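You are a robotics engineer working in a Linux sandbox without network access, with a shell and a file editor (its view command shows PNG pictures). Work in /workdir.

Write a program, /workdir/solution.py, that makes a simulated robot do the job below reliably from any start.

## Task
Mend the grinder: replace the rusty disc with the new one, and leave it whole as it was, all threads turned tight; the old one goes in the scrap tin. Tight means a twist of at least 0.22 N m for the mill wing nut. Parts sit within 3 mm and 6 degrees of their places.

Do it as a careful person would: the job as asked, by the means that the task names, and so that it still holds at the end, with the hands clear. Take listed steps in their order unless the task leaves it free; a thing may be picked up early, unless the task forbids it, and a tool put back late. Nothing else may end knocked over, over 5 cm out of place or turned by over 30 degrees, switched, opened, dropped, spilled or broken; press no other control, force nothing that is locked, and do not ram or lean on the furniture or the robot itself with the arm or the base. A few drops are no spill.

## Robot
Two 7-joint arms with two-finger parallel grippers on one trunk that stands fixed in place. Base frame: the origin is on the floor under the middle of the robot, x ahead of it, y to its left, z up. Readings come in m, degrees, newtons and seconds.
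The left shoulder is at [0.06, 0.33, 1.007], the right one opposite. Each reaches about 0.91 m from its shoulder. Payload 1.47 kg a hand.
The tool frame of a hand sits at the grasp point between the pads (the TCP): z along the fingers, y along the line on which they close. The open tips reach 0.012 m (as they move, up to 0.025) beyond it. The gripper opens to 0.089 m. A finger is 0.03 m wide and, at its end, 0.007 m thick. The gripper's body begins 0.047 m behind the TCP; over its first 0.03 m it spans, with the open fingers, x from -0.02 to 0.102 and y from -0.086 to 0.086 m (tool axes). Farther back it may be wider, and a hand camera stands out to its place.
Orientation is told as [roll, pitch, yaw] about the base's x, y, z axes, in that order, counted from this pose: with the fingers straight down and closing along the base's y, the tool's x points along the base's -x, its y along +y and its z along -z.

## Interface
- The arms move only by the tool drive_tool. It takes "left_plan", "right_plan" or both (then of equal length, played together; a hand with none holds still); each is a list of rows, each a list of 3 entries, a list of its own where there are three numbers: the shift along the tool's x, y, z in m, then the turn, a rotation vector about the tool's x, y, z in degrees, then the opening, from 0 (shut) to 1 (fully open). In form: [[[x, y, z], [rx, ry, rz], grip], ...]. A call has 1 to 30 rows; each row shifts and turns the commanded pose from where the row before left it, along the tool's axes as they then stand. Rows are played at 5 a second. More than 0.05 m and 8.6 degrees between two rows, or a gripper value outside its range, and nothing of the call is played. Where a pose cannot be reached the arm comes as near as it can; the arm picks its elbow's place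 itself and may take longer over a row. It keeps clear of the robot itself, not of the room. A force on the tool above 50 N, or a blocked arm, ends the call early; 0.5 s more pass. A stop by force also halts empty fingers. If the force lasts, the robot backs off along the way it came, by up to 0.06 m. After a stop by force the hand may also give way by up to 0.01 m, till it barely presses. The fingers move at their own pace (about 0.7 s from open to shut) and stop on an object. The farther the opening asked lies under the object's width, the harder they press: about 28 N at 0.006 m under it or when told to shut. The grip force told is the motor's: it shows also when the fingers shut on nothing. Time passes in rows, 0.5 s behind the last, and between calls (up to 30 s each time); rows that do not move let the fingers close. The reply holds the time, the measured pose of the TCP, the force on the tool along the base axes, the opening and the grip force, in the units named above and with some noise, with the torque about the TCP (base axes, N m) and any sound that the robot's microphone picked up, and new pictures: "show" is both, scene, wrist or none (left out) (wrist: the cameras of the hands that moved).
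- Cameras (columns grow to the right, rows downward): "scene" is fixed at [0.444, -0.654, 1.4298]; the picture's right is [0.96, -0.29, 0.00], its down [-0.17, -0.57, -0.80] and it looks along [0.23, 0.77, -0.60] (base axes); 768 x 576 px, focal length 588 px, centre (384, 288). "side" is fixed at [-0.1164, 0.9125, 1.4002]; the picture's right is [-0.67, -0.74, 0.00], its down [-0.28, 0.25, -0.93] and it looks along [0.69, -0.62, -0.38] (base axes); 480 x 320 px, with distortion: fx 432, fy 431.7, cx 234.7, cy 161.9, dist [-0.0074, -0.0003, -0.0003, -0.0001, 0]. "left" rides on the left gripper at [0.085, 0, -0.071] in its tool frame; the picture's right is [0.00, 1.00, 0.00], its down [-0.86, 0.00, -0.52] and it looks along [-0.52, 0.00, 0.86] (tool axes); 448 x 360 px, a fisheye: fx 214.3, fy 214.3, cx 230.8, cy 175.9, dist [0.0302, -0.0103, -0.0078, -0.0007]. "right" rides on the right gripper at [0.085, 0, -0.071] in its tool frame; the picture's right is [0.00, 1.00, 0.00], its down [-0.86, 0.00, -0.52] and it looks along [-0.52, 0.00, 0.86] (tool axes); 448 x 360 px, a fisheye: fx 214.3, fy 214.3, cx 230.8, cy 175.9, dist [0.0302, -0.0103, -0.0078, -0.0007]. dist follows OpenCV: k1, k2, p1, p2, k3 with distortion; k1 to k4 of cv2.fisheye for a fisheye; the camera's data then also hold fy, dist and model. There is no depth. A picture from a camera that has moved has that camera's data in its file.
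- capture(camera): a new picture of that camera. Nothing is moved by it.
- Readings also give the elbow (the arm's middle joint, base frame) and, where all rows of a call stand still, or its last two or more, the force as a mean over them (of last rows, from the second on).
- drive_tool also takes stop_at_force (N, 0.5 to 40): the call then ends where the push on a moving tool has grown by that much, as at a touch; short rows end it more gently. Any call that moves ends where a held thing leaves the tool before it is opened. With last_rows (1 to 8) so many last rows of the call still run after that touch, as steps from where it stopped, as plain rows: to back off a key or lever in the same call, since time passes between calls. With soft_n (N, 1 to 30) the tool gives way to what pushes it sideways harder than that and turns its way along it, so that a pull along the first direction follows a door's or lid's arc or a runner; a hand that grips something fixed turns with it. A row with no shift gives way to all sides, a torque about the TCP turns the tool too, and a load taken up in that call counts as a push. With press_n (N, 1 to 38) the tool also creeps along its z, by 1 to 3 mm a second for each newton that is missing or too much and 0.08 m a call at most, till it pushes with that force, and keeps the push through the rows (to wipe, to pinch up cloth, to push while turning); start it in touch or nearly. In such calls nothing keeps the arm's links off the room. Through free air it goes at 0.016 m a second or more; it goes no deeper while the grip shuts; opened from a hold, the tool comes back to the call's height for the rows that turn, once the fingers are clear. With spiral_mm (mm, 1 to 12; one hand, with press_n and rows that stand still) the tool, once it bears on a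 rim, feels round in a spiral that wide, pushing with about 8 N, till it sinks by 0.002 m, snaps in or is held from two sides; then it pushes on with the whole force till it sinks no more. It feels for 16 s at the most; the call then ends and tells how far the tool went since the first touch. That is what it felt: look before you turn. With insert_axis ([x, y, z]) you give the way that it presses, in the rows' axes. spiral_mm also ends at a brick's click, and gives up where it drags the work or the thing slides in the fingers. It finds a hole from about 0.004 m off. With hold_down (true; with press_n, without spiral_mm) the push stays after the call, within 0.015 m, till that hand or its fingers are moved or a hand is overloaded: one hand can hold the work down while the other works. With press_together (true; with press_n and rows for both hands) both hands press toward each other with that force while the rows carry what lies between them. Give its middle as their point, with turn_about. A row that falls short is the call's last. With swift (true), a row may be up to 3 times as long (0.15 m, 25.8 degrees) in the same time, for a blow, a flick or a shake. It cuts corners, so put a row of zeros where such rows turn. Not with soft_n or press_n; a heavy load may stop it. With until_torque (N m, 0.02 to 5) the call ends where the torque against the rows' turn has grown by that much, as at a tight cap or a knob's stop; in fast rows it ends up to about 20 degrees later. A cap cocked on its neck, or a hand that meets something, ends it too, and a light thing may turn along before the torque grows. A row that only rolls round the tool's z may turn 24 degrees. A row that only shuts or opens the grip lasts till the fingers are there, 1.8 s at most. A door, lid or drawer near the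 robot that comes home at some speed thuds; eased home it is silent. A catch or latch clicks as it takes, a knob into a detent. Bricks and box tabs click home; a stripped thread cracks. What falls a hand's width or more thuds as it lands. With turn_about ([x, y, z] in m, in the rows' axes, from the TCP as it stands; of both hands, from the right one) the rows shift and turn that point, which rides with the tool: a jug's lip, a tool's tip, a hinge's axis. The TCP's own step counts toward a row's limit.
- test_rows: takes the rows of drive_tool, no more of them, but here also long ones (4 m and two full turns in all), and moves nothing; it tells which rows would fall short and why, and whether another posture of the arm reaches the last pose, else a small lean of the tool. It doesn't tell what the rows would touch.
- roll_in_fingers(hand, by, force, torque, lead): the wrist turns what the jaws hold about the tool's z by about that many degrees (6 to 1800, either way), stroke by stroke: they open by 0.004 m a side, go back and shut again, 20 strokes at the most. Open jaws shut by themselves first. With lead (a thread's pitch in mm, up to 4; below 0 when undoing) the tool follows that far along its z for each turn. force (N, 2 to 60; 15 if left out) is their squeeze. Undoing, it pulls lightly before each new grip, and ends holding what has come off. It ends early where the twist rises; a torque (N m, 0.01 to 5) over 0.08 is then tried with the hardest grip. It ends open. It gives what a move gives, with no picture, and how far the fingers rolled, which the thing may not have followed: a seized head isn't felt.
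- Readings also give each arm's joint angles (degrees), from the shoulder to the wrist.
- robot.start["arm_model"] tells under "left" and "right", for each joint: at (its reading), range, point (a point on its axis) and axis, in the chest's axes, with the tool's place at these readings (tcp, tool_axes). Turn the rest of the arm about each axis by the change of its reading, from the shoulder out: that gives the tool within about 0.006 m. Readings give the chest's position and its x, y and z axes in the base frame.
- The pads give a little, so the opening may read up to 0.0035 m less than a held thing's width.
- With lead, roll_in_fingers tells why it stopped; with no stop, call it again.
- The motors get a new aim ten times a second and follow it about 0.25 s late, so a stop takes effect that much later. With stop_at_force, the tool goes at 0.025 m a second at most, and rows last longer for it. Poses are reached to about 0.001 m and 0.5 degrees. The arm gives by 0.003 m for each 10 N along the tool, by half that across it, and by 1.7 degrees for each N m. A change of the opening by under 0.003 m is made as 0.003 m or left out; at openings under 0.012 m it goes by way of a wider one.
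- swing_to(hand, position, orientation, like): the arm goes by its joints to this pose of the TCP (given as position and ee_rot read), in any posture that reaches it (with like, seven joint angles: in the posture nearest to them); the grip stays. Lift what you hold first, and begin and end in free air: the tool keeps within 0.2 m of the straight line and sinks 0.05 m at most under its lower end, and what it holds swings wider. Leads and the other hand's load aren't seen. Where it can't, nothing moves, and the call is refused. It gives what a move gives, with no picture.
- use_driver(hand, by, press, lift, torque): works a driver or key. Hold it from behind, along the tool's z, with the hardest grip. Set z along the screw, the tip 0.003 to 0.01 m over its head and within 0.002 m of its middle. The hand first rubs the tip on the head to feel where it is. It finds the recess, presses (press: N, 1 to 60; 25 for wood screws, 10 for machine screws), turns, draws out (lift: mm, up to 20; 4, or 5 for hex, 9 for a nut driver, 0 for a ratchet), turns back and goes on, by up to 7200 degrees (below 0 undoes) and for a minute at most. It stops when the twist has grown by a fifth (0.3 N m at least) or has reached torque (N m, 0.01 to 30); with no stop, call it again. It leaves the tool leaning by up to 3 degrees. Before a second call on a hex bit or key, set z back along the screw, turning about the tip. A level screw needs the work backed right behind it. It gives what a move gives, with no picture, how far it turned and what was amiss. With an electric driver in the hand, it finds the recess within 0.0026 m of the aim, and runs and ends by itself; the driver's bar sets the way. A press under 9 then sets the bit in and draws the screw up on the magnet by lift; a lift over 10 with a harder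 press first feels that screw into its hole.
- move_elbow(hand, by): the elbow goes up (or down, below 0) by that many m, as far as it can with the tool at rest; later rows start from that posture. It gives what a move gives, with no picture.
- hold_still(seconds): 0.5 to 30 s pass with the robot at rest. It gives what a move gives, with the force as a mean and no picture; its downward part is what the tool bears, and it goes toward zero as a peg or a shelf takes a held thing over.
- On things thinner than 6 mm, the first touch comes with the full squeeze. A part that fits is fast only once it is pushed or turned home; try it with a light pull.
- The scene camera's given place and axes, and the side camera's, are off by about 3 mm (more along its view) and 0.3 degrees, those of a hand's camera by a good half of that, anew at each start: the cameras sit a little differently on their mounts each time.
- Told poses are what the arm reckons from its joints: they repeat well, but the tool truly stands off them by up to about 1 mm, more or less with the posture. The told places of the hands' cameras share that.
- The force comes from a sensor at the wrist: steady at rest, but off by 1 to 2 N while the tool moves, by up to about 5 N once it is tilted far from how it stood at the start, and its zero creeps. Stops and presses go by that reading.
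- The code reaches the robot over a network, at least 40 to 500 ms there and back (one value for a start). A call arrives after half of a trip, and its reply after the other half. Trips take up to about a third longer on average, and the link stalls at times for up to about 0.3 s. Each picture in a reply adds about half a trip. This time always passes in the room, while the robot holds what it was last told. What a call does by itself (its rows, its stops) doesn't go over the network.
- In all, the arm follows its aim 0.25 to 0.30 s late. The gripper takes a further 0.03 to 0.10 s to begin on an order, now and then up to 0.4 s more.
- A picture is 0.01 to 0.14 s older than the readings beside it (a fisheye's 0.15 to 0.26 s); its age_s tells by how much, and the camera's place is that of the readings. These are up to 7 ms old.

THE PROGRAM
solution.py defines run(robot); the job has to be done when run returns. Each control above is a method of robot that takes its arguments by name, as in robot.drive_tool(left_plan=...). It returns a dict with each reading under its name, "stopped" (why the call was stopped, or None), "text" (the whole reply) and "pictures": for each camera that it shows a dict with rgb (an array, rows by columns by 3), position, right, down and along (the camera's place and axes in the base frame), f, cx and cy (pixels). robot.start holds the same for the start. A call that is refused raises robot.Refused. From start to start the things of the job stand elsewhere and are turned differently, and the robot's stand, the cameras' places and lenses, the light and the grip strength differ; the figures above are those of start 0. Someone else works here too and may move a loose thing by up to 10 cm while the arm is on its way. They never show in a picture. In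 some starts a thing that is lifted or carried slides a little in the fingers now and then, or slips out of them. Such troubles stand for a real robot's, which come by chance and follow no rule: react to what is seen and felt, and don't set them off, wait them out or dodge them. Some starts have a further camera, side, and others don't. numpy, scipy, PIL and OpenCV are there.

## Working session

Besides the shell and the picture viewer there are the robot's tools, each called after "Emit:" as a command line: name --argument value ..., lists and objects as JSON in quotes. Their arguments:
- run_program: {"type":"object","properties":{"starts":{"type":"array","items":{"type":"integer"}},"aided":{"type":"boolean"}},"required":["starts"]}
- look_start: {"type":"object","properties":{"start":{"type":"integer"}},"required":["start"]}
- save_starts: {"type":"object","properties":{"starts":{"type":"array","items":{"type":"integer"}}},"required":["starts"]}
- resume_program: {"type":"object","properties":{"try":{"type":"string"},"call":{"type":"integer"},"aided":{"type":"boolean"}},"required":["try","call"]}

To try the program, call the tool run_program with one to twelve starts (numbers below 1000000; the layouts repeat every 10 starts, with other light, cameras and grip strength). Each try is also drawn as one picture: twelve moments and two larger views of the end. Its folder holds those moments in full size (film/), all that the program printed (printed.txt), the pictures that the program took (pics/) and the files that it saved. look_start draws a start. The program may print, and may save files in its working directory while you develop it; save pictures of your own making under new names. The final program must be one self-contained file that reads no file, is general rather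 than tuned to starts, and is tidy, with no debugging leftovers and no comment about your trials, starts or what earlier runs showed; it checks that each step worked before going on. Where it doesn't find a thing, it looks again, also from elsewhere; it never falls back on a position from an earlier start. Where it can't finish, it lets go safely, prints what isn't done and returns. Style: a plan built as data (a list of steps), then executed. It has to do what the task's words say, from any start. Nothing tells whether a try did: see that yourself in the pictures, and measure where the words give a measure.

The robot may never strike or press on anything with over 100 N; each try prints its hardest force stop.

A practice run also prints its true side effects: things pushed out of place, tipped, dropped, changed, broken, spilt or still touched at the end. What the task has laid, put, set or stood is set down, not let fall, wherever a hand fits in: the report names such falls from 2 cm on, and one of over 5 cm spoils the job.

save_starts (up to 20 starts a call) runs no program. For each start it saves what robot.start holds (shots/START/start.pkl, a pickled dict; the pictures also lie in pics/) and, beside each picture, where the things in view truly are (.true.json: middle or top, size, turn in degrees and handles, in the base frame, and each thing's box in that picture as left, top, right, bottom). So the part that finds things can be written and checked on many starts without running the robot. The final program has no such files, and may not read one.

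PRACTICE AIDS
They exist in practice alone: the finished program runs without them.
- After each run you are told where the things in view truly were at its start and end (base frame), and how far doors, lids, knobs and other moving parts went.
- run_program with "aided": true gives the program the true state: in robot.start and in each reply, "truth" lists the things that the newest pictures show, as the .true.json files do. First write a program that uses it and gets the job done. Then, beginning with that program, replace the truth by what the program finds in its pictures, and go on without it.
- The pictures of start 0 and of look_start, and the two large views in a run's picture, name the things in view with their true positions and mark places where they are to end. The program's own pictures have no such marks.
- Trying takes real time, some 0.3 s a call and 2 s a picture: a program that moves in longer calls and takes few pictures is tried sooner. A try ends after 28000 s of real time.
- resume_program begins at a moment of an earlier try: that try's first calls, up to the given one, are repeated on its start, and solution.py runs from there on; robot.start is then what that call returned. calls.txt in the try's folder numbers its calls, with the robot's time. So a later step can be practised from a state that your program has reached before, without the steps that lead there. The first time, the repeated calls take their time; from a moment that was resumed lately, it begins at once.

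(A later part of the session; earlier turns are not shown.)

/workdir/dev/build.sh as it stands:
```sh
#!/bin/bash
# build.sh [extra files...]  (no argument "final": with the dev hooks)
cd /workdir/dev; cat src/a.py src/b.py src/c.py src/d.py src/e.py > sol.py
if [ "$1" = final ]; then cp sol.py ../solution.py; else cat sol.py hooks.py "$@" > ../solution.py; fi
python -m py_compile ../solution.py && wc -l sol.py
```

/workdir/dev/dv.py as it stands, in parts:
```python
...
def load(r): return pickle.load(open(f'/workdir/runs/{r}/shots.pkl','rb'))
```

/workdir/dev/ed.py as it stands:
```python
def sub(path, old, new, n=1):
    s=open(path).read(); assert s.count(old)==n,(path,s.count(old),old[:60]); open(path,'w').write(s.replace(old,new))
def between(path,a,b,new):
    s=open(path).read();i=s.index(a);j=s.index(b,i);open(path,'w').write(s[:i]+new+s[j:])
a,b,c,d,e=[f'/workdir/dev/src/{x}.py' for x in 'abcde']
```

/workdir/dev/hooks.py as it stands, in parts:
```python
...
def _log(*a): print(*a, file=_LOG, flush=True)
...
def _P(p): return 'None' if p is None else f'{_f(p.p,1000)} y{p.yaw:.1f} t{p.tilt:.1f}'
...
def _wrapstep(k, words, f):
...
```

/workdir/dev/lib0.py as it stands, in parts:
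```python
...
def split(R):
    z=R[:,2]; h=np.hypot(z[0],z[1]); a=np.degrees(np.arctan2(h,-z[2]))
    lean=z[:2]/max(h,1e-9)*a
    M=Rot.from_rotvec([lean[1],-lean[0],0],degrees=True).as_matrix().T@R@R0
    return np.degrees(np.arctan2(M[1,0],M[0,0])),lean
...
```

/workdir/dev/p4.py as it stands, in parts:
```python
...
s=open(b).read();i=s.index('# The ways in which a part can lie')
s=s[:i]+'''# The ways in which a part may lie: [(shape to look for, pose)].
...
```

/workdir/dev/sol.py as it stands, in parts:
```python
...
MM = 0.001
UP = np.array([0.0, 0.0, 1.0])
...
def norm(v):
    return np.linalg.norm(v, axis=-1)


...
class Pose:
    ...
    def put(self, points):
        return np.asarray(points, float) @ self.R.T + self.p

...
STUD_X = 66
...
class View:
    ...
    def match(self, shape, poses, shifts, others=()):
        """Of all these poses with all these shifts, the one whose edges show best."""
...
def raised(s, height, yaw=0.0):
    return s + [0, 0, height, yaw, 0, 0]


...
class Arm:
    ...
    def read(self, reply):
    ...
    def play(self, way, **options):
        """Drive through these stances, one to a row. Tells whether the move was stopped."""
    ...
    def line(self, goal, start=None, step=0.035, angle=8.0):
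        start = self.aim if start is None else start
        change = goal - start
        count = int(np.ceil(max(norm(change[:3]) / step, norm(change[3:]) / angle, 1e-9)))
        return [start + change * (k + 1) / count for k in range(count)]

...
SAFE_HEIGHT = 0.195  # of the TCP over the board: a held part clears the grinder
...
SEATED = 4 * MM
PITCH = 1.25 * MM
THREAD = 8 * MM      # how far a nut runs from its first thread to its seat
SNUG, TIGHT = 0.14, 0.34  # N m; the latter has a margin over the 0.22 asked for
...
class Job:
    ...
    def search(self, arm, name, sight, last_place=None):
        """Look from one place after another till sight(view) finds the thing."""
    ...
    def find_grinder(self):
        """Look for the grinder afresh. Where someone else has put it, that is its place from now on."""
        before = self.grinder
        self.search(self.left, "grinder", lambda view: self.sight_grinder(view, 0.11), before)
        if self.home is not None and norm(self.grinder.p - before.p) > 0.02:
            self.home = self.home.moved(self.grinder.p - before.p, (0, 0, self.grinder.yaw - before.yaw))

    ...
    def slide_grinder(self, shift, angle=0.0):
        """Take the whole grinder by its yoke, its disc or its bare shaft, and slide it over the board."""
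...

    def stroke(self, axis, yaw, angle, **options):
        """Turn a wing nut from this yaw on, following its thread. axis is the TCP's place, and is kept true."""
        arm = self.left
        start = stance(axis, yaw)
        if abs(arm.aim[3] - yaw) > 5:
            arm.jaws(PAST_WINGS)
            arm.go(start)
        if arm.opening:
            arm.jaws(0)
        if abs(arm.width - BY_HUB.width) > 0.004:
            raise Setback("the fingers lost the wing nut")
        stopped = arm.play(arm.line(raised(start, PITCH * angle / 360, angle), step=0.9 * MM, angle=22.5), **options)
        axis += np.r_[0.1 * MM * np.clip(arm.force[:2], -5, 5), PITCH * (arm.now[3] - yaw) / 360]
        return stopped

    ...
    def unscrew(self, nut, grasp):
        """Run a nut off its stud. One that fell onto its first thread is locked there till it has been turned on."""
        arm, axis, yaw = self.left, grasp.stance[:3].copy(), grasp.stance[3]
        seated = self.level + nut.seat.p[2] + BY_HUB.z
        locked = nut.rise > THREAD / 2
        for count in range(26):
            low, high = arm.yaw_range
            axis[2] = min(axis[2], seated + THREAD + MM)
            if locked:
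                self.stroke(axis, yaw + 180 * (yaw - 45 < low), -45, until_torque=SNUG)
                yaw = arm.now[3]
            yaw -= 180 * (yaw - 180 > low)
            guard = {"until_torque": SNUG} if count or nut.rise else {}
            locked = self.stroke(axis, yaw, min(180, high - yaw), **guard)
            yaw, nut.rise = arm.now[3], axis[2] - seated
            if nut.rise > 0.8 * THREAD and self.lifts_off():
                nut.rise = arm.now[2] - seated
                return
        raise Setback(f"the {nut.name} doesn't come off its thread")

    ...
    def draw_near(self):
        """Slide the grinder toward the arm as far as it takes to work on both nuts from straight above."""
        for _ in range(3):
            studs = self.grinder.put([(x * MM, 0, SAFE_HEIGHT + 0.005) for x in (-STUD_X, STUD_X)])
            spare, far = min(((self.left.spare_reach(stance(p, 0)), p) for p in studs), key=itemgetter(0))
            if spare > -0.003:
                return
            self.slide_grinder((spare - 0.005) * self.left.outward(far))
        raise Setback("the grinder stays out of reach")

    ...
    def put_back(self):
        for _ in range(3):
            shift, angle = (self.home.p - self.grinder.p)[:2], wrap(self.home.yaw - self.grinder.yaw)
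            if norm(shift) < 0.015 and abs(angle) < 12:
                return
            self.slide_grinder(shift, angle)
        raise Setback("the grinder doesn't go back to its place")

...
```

View /workdir/dev/m.png

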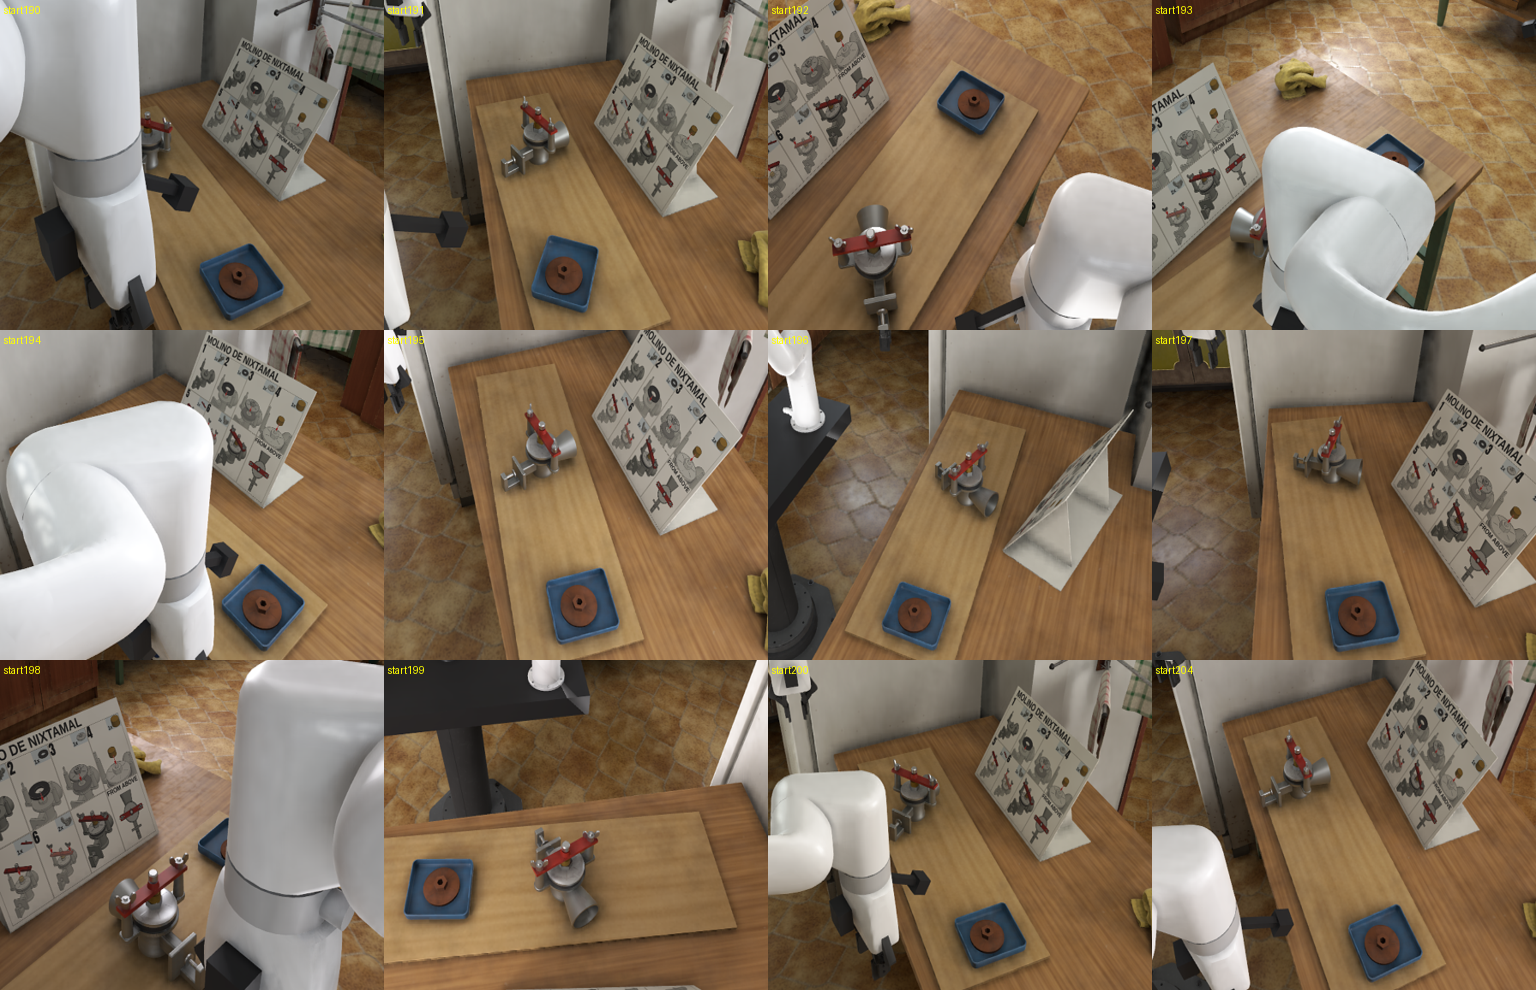

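View /workdir/runs/065_start204/film.png

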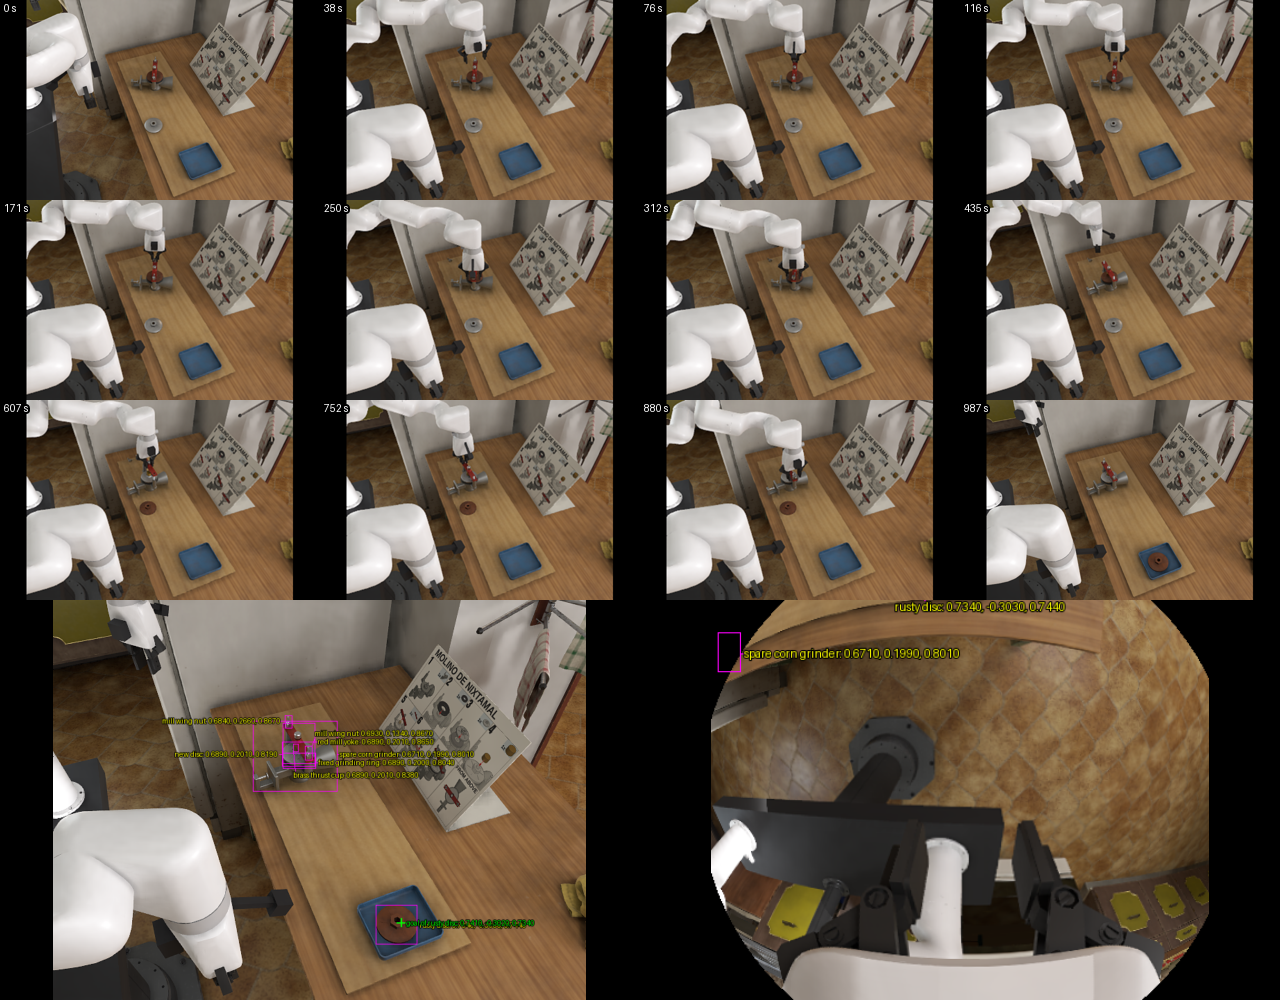

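```bash
cd /workdir/runs; ls 065_start204/pics/*.png | xargs -n1 basename | tr '\n' ' '; echo; sed -n '100,118p;228,262p' 065_start204/calls.txt | awk '{printf "%s:%s:%s ",$1,$2,substr($4,1,3)}'; echo; ls 065_start191/pics/*.png | xargs -n1 basename | tr '\n' ' '; python - <<'EOF'
import glob,json
from PIL import Image,ImageDraw
def pick(r,lo,hi): return [f for f in sorted(glob.glob(f'/workdir/runs/{r}/pics/*_left.png')) if lo<=int(f.split('/')[-1][:3])<=hi]
fs=pick('065_start204',112,270)[:12]
m=Image.new('RGB',(448*4,360*3))
for i,f in enumerate(fs):
    im=Image.open(f).convert('RGB');j=json.load(open(f[:-4]+'.json'))
    ImageDraw.Draw(im).text((4,4),f[-12:]+' '+str([round(x,3) for x in j.get('position',[])]),fill='yellow');m.paste(im,(448*(i%4),360*(i//4)))
m.save('/workdir/dev/m2.png')
EOF
```

```text
000_left.png 000_right.png 000_scene.png 000_side.png 007_left.png 012_right.png 018_left.png 020_left.png 023_left.png 029_left.png 107_left.png 112_left.png 115_left.png 239_left.png 244_left.png 249_left.png 251_left.png 253_left.png 256_left.png 258_left.png 264_left.png 269_left.png 272_left.png 278_left.png 283_left.png 286_left.png 292_left.png 297_left.png 300_left.png 306_left.png 311_left.png 313_left.png 320_left.png 325_left.png 327_left.png 334_left.png 340_left.png 342_left.png 348_left.png 355_left.png 422_left.png 424_left.png 431_left.png 437_left.png 504_left.png 509_right.png 515_right.png 521_right.png 
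100:220.8:dri 101:223.7:dri 102:225.2:dri 103:228.1:dri 104:229.6:dri 105:232.5:dri 106:234.0:dri 107:237.3:dri 108:238.8:dri 109:241.7:dri 110:243.2:dri 111:245.9:dri 112:247.2:dri 113:250.2:dri 114:251.6:dri 115:254.7:dri 116:256.0:dri 117:259.0:dri 118:260.6:dri 228:485.9:cap 229:491.2:dri 230:491.6:cap 231:493.3:dri 232:495.6:dri 233:497.1:dri 234:498.5:dri 235:503.0:dri 236:503.4:cap 237:505.1:dri 238:508.1:dri 239:509.4:dri 240:510.8:dri 241:511.2:cap 242:515.8:dri 243:516.2:cap 244:517.9:dri 245:520.3:dri 246:522.1:dri 247:524.7:dri 248:530.0:dri 249:530.4:cap 250:532.0:dri 251:535.0:dri 252:536.3:dri 253:538.4:dri 254:538.8:cap 255:544.2:dri 256:544.6:cap 257:546.4:dri 258:548.6:dri 259:550.4:dri 260:551.8:dri 261:556.2:dri 262:556.6:cap 
000_left.png 000_right.png 000_scene.png 000_side.png 006_left.png 010_left.png 013_left.png 015_left.png 021_left.png 097_left.png 102_left.png 105_left.png 185_left.png 191_left.png 193_left.png 195_left.png 198_left.png 200_left.png 206_left.png 212_left.png 214_left.png 221_left.png 226_left.png 228_left.png 235_left.png 240_left.png 242_left.png 249_left.png 254_left.png 256_left.png 263_left.png 268_left.png 270_left.png 277_left.png 282_left.png 284_left.png 291_left.png 297_left.png 364_left.png 366_left.png 372_left.png 380_left.png 447_left.png 452_right.png 458_right.png 464_right.png 
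```

View /workdir/dev/m2.png

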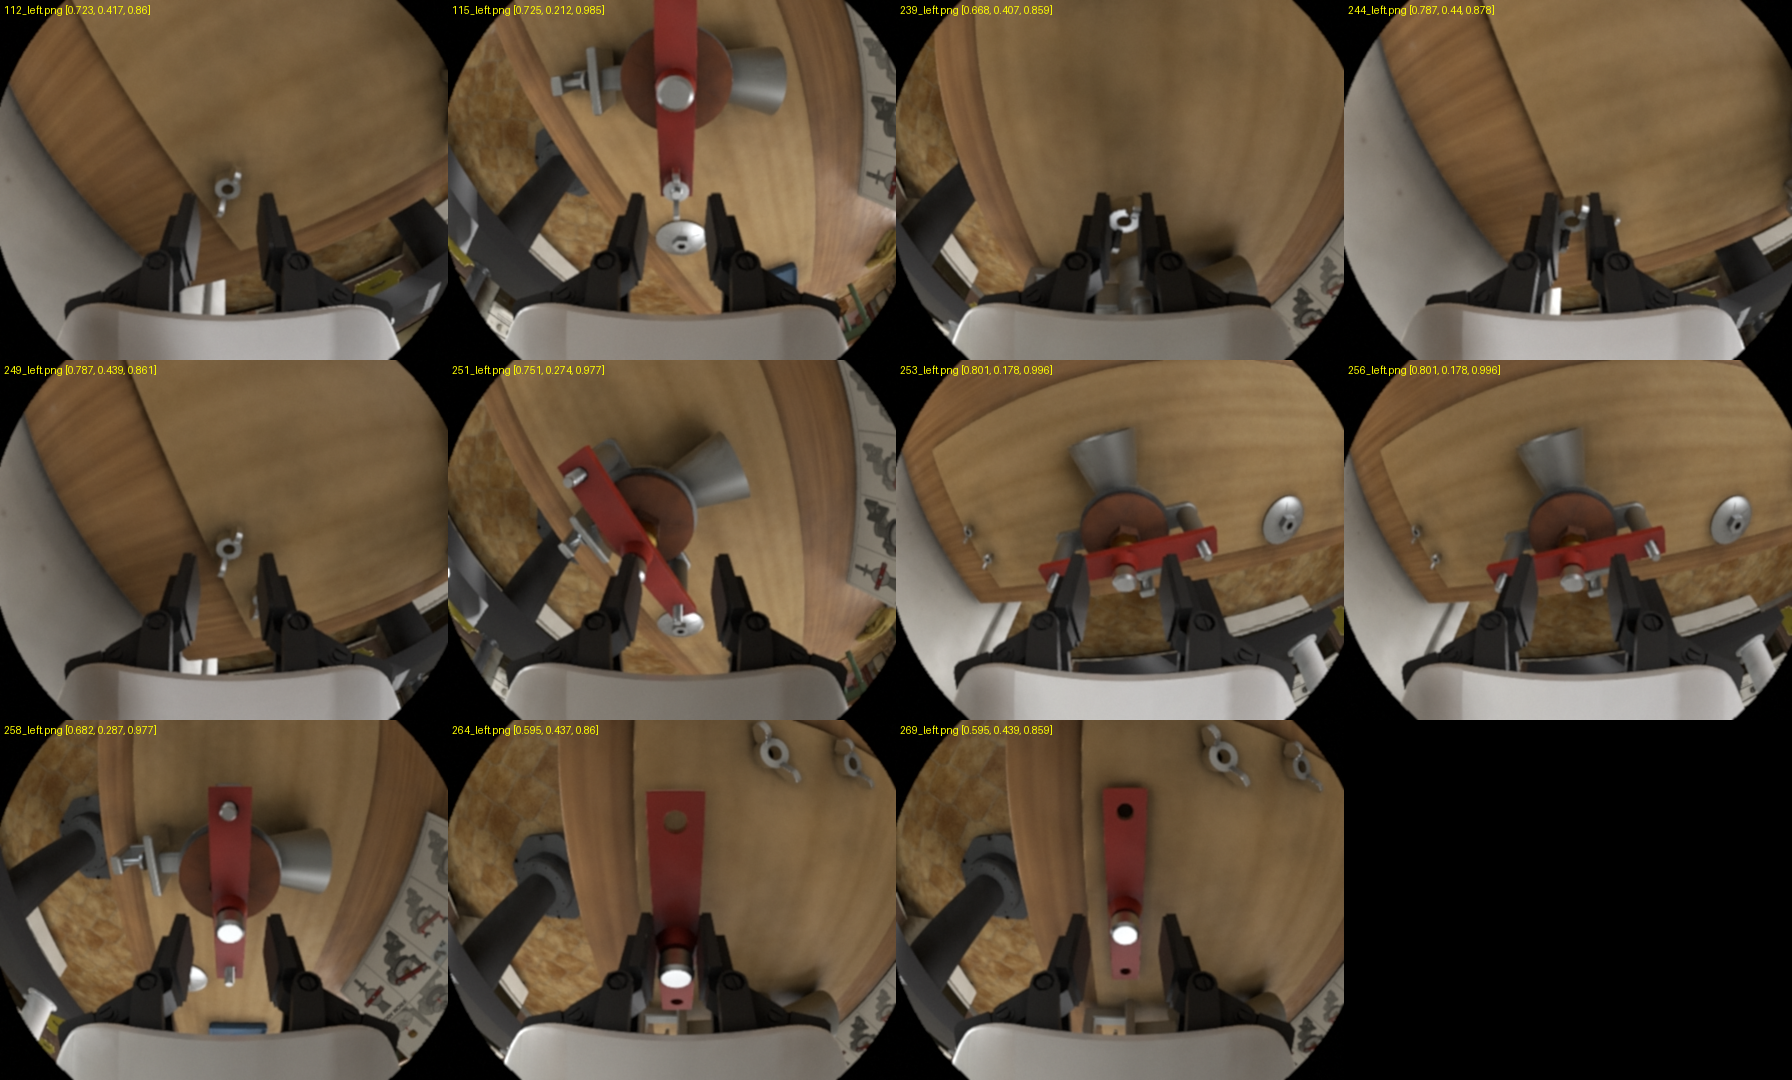

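```bash
cd /workdir/runs; sed -n '/=== take off the first/,/=== take off the second/p' 060_start168/log.txt | grep -v "^    fit\|LOOK" | sed -E 's/ e\[[^]]*\]\[[^]]*\]//; s/play<//; s/ j[-0-9]+ el[-0-9]+//' | cut -c1-150 | sed -n '4,20p'; echo; python - <<'EOF'
import glob,re,numpy as np
# per logged run: grinder yaw/pos seen before and after each nut; torque at the end of first strokes
for f in sorted(glob.glob('/workdir/runs/0[2-6]*/log.txt')):
    L=open(f).read().split('\n');last=None;out=[];step=''
    for l in L:
        if l.startswith('==='): step=l[4:30]
        if 'feel<slide_grinder' in l: last=None
        m=re.match(r'    fit (\S+) B \[(.*?)\] y(\S+) t\S+ share (\S+)',l)
        if m and float(m[4])>.6:
            p=np.array(m[2].split(),float);y=float(m[3])
            if last is not None and (np.linalg.norm(p[:2]-last[0][:2])>8 or abs((y-last[1]+180)%360-180)>6):
                st=lambda p,y:[p[:2]+s*66*np.array([np.cos(np.radians(y)),np.sin(np.radians(y))]) for s in(-1,1)]
                d=[round(float(np.linalg.norm(a-b))) for a,b in zip(st(p,y),st(*last))]
                out.append(f"{step}: {np.linalg.norm(p[:2]-last[0][:2]):.0f}mm {(y-last[1]+180)%360-180:.0f}deg studs{d}")
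            last=p,y
    if out: print(f.split('/')[-2],' | '.join(out)[:300])
EOF
```

```text
26 42s l feel<reach_for n7 [715.4 210.7 885.3] y85 F[0.5 -0.1 0.0] T0.01 w34.3 
27 44s l jaws<stroke n1 [715.0 210.9 885.4] y85 F[-1.5 0.5 0.6] T0.01 w16.8 
28 46s l stroke<unscrew n8 [714.9 212.1 886.0] y266 F[-1.5 3.2 0.2] T-0.03 w16.0 
29 47s l jaws<stroke n1 [715.5 210.7 886.0] y265 F[0.6 0.6 -0.2] T0.00 w49.9 
30 50s l go<stroke n10 [715.1 211.0 885.9] y86 F[0.4 0.5 0.2] T0.01 w49.9 
31 51s l jaws<stroke n1 [715.0 211.0 885.7] y86 F[-0.4 0.6 0.3] T0.00 w16.0 
32 54s l stroke<unscrew n8 [714.9 211.7 886.4] y266 F[0.4 2.2 -0.1] T0.03 w16.0 
33 55s l jaws<stroke n1 [715.0 210.7 886.5] y266 F[0.1 0.3 0.0] T0.00 w49.9 
34 58s l go<stroke n10 [715.3 211.4 887.0] y86 F[0.4 0.3 -0.3] T0.01 w49.9 
35 60s l jaws<stroke n1 [715.2 211.5 886.9] y86 F[-0.4 0.2 0.1] T-0.02 w16.0 
36 62s l stroke<unscrew n9 [714.7 211.2 887.6] y266 F[-0.4 0.2 2.2] T0.03 w16.0 
37 63s l jaws<stroke n1 [715.1 211.4 886.6] y266 F[0.5 0.1 0.0] T0.01 w49.9 
38 66s l go<stroke n10 [714.8 211.3 887.1] y86 F[0.3 -0.1 -0.3] T0.00 w49.9 
39 67s l jaws<stroke n1 [715.0 211.4 886.9] y86 F[1.2 0.0 -0.1] T0.00 w16.0 
40 70s l stroke<unscrew n9 [714.8 211.5 887.8] y266 F[0.0 -0.7 0.5] T-0.02 w16.0 
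41 71s l jaws<stroke n1 [714.8 211.5 887.7] y266 F[0.2 -0.1 -0.2] T0.01 w49.9 
42 74s l go<stroke n11 [714.5 211.1 887.4] y86 F[0.0 0.5 0.0] T0.01 w49.9 

020_start86 take off the yoke (t=397, : 17mm 14deg studs[32, 4]
022_start125 take off the first wing nu: 9mm 0deg studs[9, 9] | take off the first wing nu: 8mm -0deg studs[8, 8]
022_start127 take off the first wing nu: 9mm 1deg studs[8, 10]
033_start133 screw the second wing nut : 2mm 7deg studs[8, 9]
060_start168 take off the second wing n: 24mm 22deg studs[5, 49]
```

```bash
cd /workdir/runs; F='s/ e\[[^]]*\]\[[^]]*\]//; s/play<//; s/ j[-0-9]+ el[-0-9]+//'; sed -n '/=== take off the first/,/=== take off the second/p' 060_start168/log.txt | grep -v "^    fit\|LOOK\|jaws<\|go<stroke" | sed -E "$F" | cut -c1-130 | sed -n '9,50p'; echo; sed -n '/=== take off the second/,/=== take off the yoke/p' 020_start86/log.txt | grep -v "^    fit\|LOOK\|jaws<\|go<stroke" | sed -E "$F" | cut -c1-130 | head -50; echo; awk '$1>=85 && $1<=215 {printf "%s%.1f ", ($4=="capture"?"|CAP":""), $2-p} {p=$2}' 065_start204/calls.txt
```

```text
44 78s l stroke<unscrew n9 [714.8 211.8 888.2] y266 F[-2.0 2.7 -0.1] T0.00 w16.0 
48 86s l stroke<unscrew n9 [715.0 211.4 889.4] y266 F[-0.1 0.1 1.7] T-0.01 w16.0 
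52 94s l stroke<unscrew n8 [715.0 211.7 889.6] y266 F[-0.2 0.3 0.1] T0.02 w16.0 
56 102s l stroke<unscrew n8 [714.8 211.7 890.0] y266 F[0.3 0.2 0.3] T0.00 w16.0 
60 110s l stroke<unscrew n9 [714.7 211.4 891.2] y266 F[0.0 -0.4 2.2] T-0.02 w16.0 
64 118s l stroke<unscrew n9 [714.8 211.2 891.3] y266 F[0.5 0.4 0.0] T-0.02 w16.0 
68 126s l stroke<unscrew n8 [715.0 211.5 891.8] y266 F[-0.4 0.1 0.3] T-0.01 w16.0 
69 127s l feel<lifts_off n5 [715.0 211.5 891.8] y266 F[-0.5 0.1 0.3] T0.04 w16.0 stopped in row 4 (left hand): the force on the to
73 135s l stroke<unscrew n8 [714.8 211.4 892.4] y266 F[-1.3 0.4 0.2] T0.00 w16.0 
74 136s l feel<lifts_off n5 [714.8 211.4 892.4] y266 F[-0.4 0.6 0.1] T0.01 w16.0 stopped in row 4 (left hand): the force on the to
78 144s l stroke<unscrew n9 [714.3 211.5 893.0] y266 F[1.2 -2.1 0.0] T0.01 w16.0 
79 146s l feel<lifts_off n5 [714.1 211.5 894.9] y266 F[0.1 -1.1 -0.1] T0.01 w16.0 stopped in row 5 (left hand): the force on the t
80 147s l feel<lifts_off n5 [714.5 211.6 895.3] y266 F[0.5 -0.6 0.2] T0.01 w16.0 stopped in row 4 (left hand): the force on the to
84 155s l stroke<unscrew n8 [714.8 211.5 893.8] y266 F[-0.3 -2.2 -0.2] T0.01 w16.0 
85 157s l feel<lifts_off n5 [714.2 211.9 894.7] y266 F[0.2 -0.7 -0.1] T0.01 w16.0 stopped in row 4 (left hand): the force on the t
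86 158s l feel<lifts_off n5 [714.1 211.7 897.0] y266 F[0.7 -0.9 -0.1] T0.01 w16.0 stopped in row 5 (left hand): the force on the t
87 160s l feel<lifts_off n5 [714.8 212.1 900.3] y266 F[-0.2 -0.5 2.5] T0.01 w16.0 stopped in row 5 (left hand): the force on the t
88 161s l feel<lifts_off n5 [714.1 211.7 897.5] y266 F[0.6 -0.5 0.0] T0.01 w16.0 stopped in row 2 (left hand): the force on the to
92 168s l stroke<unscrew n8 [713.5 206.6 893.6] y89 F[-1.2 -4.9 0.2] T0.03 w16.0 stopped in row 2 (left hand): the torque grew by 
93 169s l feel<lifts_off n5 [713.5 206.6 893.6] y89 F[0.5 -0.3 0.2] T0.00 w16.0 stopped in row 3 (left hand): the force on the too
94 171s l stroke<unscrew n5 [713.5 206.8 893.3] y44 F[1.5 -4.7 -0.2] T0.04 w16.0 
95 174s l stroke<unscrew n8 [713.3 206.9 893.9] y223 F[-2.7 -4.2 0.6] T0.00 w16.0 
96 175s l feel<lifts_off n5 [713.2 207.3 896.1] y223 F[0.3 -0.6 0.0] T0.00 w16.0 stopped in row 5 (left hand): the force on the to
97 177s l feel<lifts_off n5 [713.1 207.4 899.5] y223 F[0.3 -0.3 0.0] T0.00 w16.0 
98 178s l feel<take n2 [713.1 207.5 906.3] y223 F[-0.2 0.4 -0.2] T0.00 w16.0 
99 182s l go<cross n17 [605.2 394.9 791.6] y187 F[-0.1 0.4 -0.3] T0.01 w16.0 
101 184s l go<set_down n4 [607.9 394.6 791.4] y208 F[0.0 0.3 -0.5] T0.00 w16.0 
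102 187s l feel<lower n19 [608.2 394.2 759.9] y208 F[-0.4 0.3 -0.1] T0.01 w16.0 stopped in row 10 (left hand): the force on the to
104 189s l go<let_go n2 [607.6 394.1 792.4] y208 F[0.3 0.1 0.2] T0.01 w33.9 
=== take off the second wing nut (t=189, call 105)

=== take off the second wing nut (t=243, call 126)
127 248s l go<travel n14 [698.4 99.0 915.7] y249 F[0.3 0.3 0.2] T-0.01 w34.8 
129 249s l go<reach_for n2 [698.5 99.8 907.9] y249 F[0.2 0.4 0.1] T0.00 w34.8 
130 251s l feel<reach_for n7 [698.3 99.2 884.2] y249 F[0.2 0.3 0.2] T0.00 w34.8 
134 259s l stroke<unscrew n8 [699.1 99.3 884.4] y249 F[-0.1 0.5 0.4] T0.00 w16.0 
138 267s l stroke<unscrew n9 [699.0 99.1 884.4] y249 F[0.7 -0.1 -0.2] T0.02 w16.0 
142 275s l stroke<unscrew n9 [698.8 98.9 885.4] y249 F[3.0 -1.5 0.0] T-0.05 w16.0 
146 283s l stroke<unscrew n8 [698.6 98.8 886.4] y250 F[-3.1 0.2 1.8] T-0.03 w16.0 
150 291s l stroke<unscrew n9 [698.9 99.3 886.6] y250 F[0.7 0.9 0.3] T0.00 w16.0 
154 299s l stroke<unscrew n9 [698.8 99.3 887.0] y250 F[0.8 0.6 0.1] T0.00 w16.0 
158 307s l stroke<unscrew n9 [698.4 98.5 888.3] y250 F[-1.8 -0.6 1.4] T-0.04 w16.0 
162 315s l stroke<unscrew n9 [698.4 99.0 888.7] y250 F[-2.0 0.5 0.7] T-0.04 w16.0 
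166 322s l stroke<unscrew n8 [698.0 98.8 889.2] y250 F[0.7 -1.1 0.0] T-0.01 w16.0 
170 330s l stroke<unscrew n9 [698.3 99.1 890.8] y250 F[0.8 0.0 0.4] T-0.05 w16.0 
174 337s l stroke<unscrew n9 [698.4 98.7 891.1] y251 F[-3.1 1.4 2.0] T-0.04 w16.0 
175 339s l feel<lifts_off n5 [698.4 98.8 891.2] y251 F[0.1 -0.1 0.2] T0.00 w16.0 stopped in row 3 (left hand): the force on the to
179 346s l stroke<unscrew n9 [698.0 98.2 890.5] y250 F[-2.4 -1.3 0.0] T-0.04 w16.0 
180 348s l feel<lifts_off n5 [698.0 98.2 890.5] y251 F[-0.8 -1.6 0.1] T-0.01 w16.0 stopped in row 5 (left hand): the force on the 
184 356s l stroke<unscrew n9 [697.9 97.6 892.5] y251 F[-0.3 -2.2 0.0] T-0.01 w16.0 
185 357s l feel<lifts_off n5 [698.1 97.8 893.8] y251 F[-1.2 -1.6 0.0] T-0.01 w16.0 stopped in row 4 (left hand): the force on the 
186 358s l feel<lifts_off n5 [698.0 97.9 893.8] y251 F[-0.3 -2.1 -0.5] T0.00 w16.0 stopped in row 2 (left hand): the force on the 
190 366s l stroke<unscrew n9 [698.0 96.9 892.0] y251 F[-0.2 -2.0 0.7] T0.01 w16.0 
191 368s l feel<lifts_off n5 [698.0 97.1 894.4] y251 F[-0.6 -2.0 0.5] T0.01 w16.0 stopped in row 5 (left hand): the force on the t
192 369s l feel<lifts_off n5 [697.8 97.2 896.7] y251 F[-0.7 -2.0 0.9] T-0.01 w16.0 stopped in row 5 (left hand): the force on the 
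193 371s l feel<lifts_off n5 [697.9 97.2 896.7] y251 F[-0.1 -0.5 0.0] T-0.01 w16.0 stopped in row 4 (left hand): the force on the 
197 377s l stroke<unscrew n9 [699.5 103.5 892.0] y74 F[2.5 4.0 0.6] T-0.04 w16.0 stopped in row 2 (left hand): the torque grew by 
198 378s l feel<lifts_off n5 [699.5 103.6 892.0] y74 F[0.8 1.0 0.4] T-0.02 w16.0 stopped in row 3 (left hand): the force on the to
199 379s l stroke<unscrew n3 [699.6 103.4 891.9] y29 F[0.1 4.9 0.6] T0.02 w16.0 
200 382s l stroke<unscrew n9 [699.7 102.6 892.3] y209 F[1.2 4.6 0.2] T0.00 w16.0 
201 384s l feel<lifts_off n5 [699.7 102.4 894.3] y209 F[0.4 0.9 0.1] T0.00 w16.0 stopped in row 5 (left hand): the force on the to
202 385s l feel<lifts_off n5 [699.3 102.4 898.6] y209 F[0.4 0.6 -0.1] T-0.01 w16.0 
203 386s l feel<take n2 [699.5 102.2 904.4] y209 F[0.4 0.4 -0.1] T-0.01 w16.0 
204 391s l go<travel n17 [723.6 332.7 782.3] y240 F[0.5 0.4 -0.2] T0.00 w16.0 
206 392s l go<set_down n4 [723.6 331.8 782.4] y262 F[0.5 0.6 -0.1] T-0.01 w16.0 
207 395s l feel<set_down n8 [723.2 331.5 758.1] y262 F[0.1 0.7 0.5] T-0.01 w16.0 stopped in row 8 (left hand): the force on the to
209 397s l go<let_go n2 [722.7 331.6 790.3] y262 F[0.4 0.6 0.0] T0.00 w34.0 
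=== take off the yoke (t=397, call 210)

1.3 1.4 |CAP0.3 9.8 |CAP0.3 1.8 2.3 1.3 3.0 1.4 2.5 1.5 2.9 1.5 3.1 1.3 2.9 1.5 2.9 1.5 2.9 1.5 3.3 1.5 2.9 1.5 2.7 1.3 3.0 1.4 3.1 1.3 3.0 1.6 2.6 1.7 2.8 1.6 2.9 1.5 2.9 1.4 2.8 1.5 2.9 1.4 3.0 1.5 3.0 1.6 3.1 1.8 1.3 3.0 1.5 2.7 1.6 1.5 2.9 1.5 2.8 2.0 1.7 1.5 2.9 1.6 2.6 1.9 1.8 1.8 1.7 1.6 1.5 2.9 1.5 1.1 1.4 1.6 3.1 1.6 1.3 1.5 3.1 1.7 2.7 1.9 1.2 1.5 2.8 1.5 3.1 2.0 1.4 1.3 2.9 1.5 2.7 1.8 1.8 1.7 1.9 1.6 1.5 3.0 1.5 1.2 1.4 1.5 2.4 2.0 1.5 2.5 1.8 1.5 4.9 |CAP0.4 2.1 1.9 5.9 |CAP0.4 1.7 3.8 1.3 1.4 |CAP0.4 7.3 |CAP0.3 2.8 |CAP0.4 6.6 |CAP0.4 
```

```bash
cd /workdir/runs; python - <<'EOF'
import glob,re,numpy as np,collections
R=[]
for f in sorted(glob.glob('/workdir/runs/0[1-6]*/log.txt')):
    L=[l for l in open(f).read().split('\n') if re.match(r'\d+ \d+s l ',l) or l.startswith('!!!')]
    z=lambda l:float(re.search(r'n\d+ \[(.*?)\]',l)[1].split()[2])
    i=0
    while i<len(L):
        if 'lifts_off' in L[i].split(' n')[0] and 'stroke<unscrew' in L[i-1]:
            j=i
            while j<len(L) and 'lifts_off' in L[j]: j+=1
            if j>=len(L) or L[j].startswith('!!!'): i=j;continue
            zs=[z(l)-z(L[i-1]) for l in L[i:j]]
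            if '<take' in L[j]: res='TAKE '+('stopped' if 'stopped' in L[j] else 'ok')
            else:
                nx=next((l for l in L[j:] if 'play<stroke<unscrew' in l),'')
                res='AGAIN '+('locked' if 'torque grew' in nx else 'free')
            R.append((f.split('/')[-2],res,np.round(zs,1),'stopped' in L[j-1]));i=j
        else: i+=1
print(len(R),collections.Counter(r[1] for r in R))
for res in ('AGAIN free','AGAIN locked'):
    m=np.array([max(r[2]) for r in R if r[1]==res]);print(res,np.histogram(m,[-9,.3,.6,1,1.5,2,3,4,6,20])[0])
for r in R:
    if r[1] in('AGAIN locked','TAKE stopped') or (r[1]=='AGAIN free' and max(r[2])>1): print(r[0],r[1],r[2])
EOF
```

```text
291 Counter({'AGAIN free': 215, 'TAKE ok': 73, 'AGAIN locked': 3})
AGAIN free [148  10   2  13   8  27   4   3   0]
AGAIN locked [0 0 0 0 0 0 0 2 1]
020_start81 AGAIN free [2.  2.6]
020_start82 AGAIN free [2.1 2.3]
020_start82 AGAIN free [2.3 2.1]
020_start85 AGAIN free [2.3 2.1]
020_start86 AGAIN free [1.3 1.3]
020_start86 AGAIN locked [2.4 4.7 4.7]
020_start87 AGAIN free [1.7 2. ]
020_start87 AGAIN free [1.7 1.8]
020_start88 AGAIN free [2.1 2.3]
020_start89 AGAIN free [1.1 2.5 2.5]
020_start90 AGAIN free [1.9 2.2]
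020_start91 AGAIN free [1.3 1.2]
022_start120 AGAIN free [1.4 1.2]
022_start120 AGAIN free [2.8 2.5]
022_start121 AGAIN free [2.2 2.7]
022_start121 AGAIN free [1.4 3.7 3.7]
022_start123 AGAIN free [1.  2.6 2.6]
022_start124 AGAIN free [2.6 2.8]
022_start125 AGAIN free [1.2 1.4]
022_start125 AGAIN free [1.6 1.6]
022_start125 AGAIN free [1.2 1.1]
022_start125 AGAIN free [2. 2.]
022_start125 AGAIN free [1.1 1.2]
022_start126 AGAIN free [2.3 2.8]
022_start126 AGAIN locked [1.2 1.8 3.9 4.2]
022_start126 AGAIN free [1.7 4.4 4.2]
022_start126 AGAIN free [2.  2.1]
022_start126 AGAIN free [1.7 0.9]
022_start127 AGAIN free [2.  4.3 4.3]
022_start128 AGAIN free [2.1 3.3 3.3]
022_start128 AGAIN free [2.3 1.9]
022_start129 AGAIN free [2.7 2.8]
022_start129 AGAIN free [1.3 1.3]
033_start131 AGAIN free [2.9 2.9]
033_start132 AGAIN free [1.6 1.4]
033_start132 AGAIN free [1.4 1.3]
033_start133 AGAIN free [1.7 1.7]
033_start134 AGAIN free [1.5 1.6]
033_start134 AGAIN free [2.1 2.1]
033_start134 AGAIN free [1.9 1.8]
033_start134 AGAIN free [2.5 3.6 4.9 4.9]
033_start134 AGAIN free [1.7 2.1]
033_start136 AGAIN free [1.8 2.3]
033_start138 AGAIN free [2.4 2.4]
060_start164 AGAIN free [1.3 1.3]
060_start164 AGAIN free [2.  2.2]
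060_start164 AGAIN free [1.3 2.1 2.2]
060_start164 AGAIN free [1.5 2.2 2.2]
060_start164 AGAIN free [2.3 2.3]
060_start164 AGAIN free [3.2 3. ]
060_start164 AGAIN free [1.5 1.4]
060_start168 AGAIN free [1.9 2.3]
060_start168 AGAIN locked [0.9 3.2 6.5 3.7]
060_start8 AGAIN free [2.1 3.1 2.5]
```

```bash
cd /workdir/dev; cat > p26.py <<'EOF'
from ed import *
sub(e,'''    def stroke(self, axis, yaw, angle, **options):
        """Turn a wing nut from this yaw on, following its thread. axis is the TCP's place, and is kept true."""
''','''    def stroke(self, axis, yaw, angle, ease_in=False, **options):
        """Turn a wing nut from this yaw on, following its thread. axis is the TCP's place, and is kept true."""
''')
sub(e,'''        stopped = arm.play(arm.line(raised(start, PITCH * angle / 360, angle), step=0.9 * MM, angle=22.5), **options)
''','''        way = [arm.aim] + arm.line(raised(start, 0, 12), angle=2.5) * ease_in
        way += arm.line(raised(start, PITCH * angle / 360, angle), way[-1], step=0.9 * MM, angle=22.5)
        stopped = arm.play(way[1:], **options)
''')
sub(e,'''        """Run a nut off its stud. One that fell onto its first thread is locked there till it has been turned on."""
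''','''        """Run a nut off its stud.

        One that fell onto its first thread is locked there till it has been turned on, and would drag the grinder
        round in a fast stroke. So the last strokes begin slowly.
        """
''')
sub(e,'''            locked = self.stroke(axis, yaw, min(180, high - yaw), **guard)
''','''            locked = self.stroke(axis, yaw, min(180, high - yaw), nut.rise > 0.8 * THREAD, **guard)
''')
sub(e,'''        """Look for the grinder afresh. Where someone else has put it, that is its place from now on."""
''','''        """Look for the grinder afresh.

        Where someone else has put it, that is its place from now on; a turn about a stud is the robot's own doing.
        """
''')
sub(e,'''        if self.home is not None and norm(self.grinder.p - before.p) > 0.02:
''','''        if self.home is not None and norm(self.grinder.put(STUDS) - before.put(STUDS)).min() > 0.02:
''')
sub(e,'''            studs = self.grinder.put([(x * MM, 0, SAFE_HEIGHT + 0.005) for x in (-STUD_X, STUD_X)])
''','''            studs = self.grinder.put(STUDS) + (SAFE_HEIGHT + 0.005) * UP
''')
sub(e,'''PITCH = 1.25 * MM
''','''STUDS = MM * np.array([(-STUD_X, 0, 0), (STUD_X, 0, 0)])
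PITCH = 1.25 * MM
''')
EOF
python p26.py; awk 'length>120' src/*.py; grep -n "STUDS\b" src/*.py | head; cat > x_lock.py <<'EOF'

_lo = Job.lifts_off; _N = {}
def _lo2(s):
    r = _lo(s); key = len([p for p in s.parts.values() if p.mounted])
    if r and _N.get(key, 0) < 2:
        _N[key] = _N.get(key, 0) + 1; _log('FORCED DROP'); return False
    return r
Job.lifts_off = _lo2
def _twist(job):
    job.find_grinder(); _log('BEFORE', _P(job.grinder), 'home', _P(job.home))
    job.slide_grinder(np.array([0.0, 0.02]), 24); _log('TWISTED', _P(job.grinder))
    job.put_back(); _log('BACK', _P(job.grinder), 'home', _P(job.home))
PLAN = PLAN[:6] + [('twist', _wrapstep(6, 'twist', _twist))] + PLAN[-1:]
EOF
./build.sh x_lock.py
```

```text
src/e.py:146:STUDS = MM * np.array([(-STUD_X, 0, 0), (STUD_X, 0, 0)])
src/e.py:419:        if self.home is not None and norm(self.grinder.put(STUDS) - before.put(STUDS)).min() > 0.02:
src/e.py:947:            studs = self.grinder.put(STUDS) + (SAFE_HEIGHT + 0.005) * UP
1809 sol.py
```

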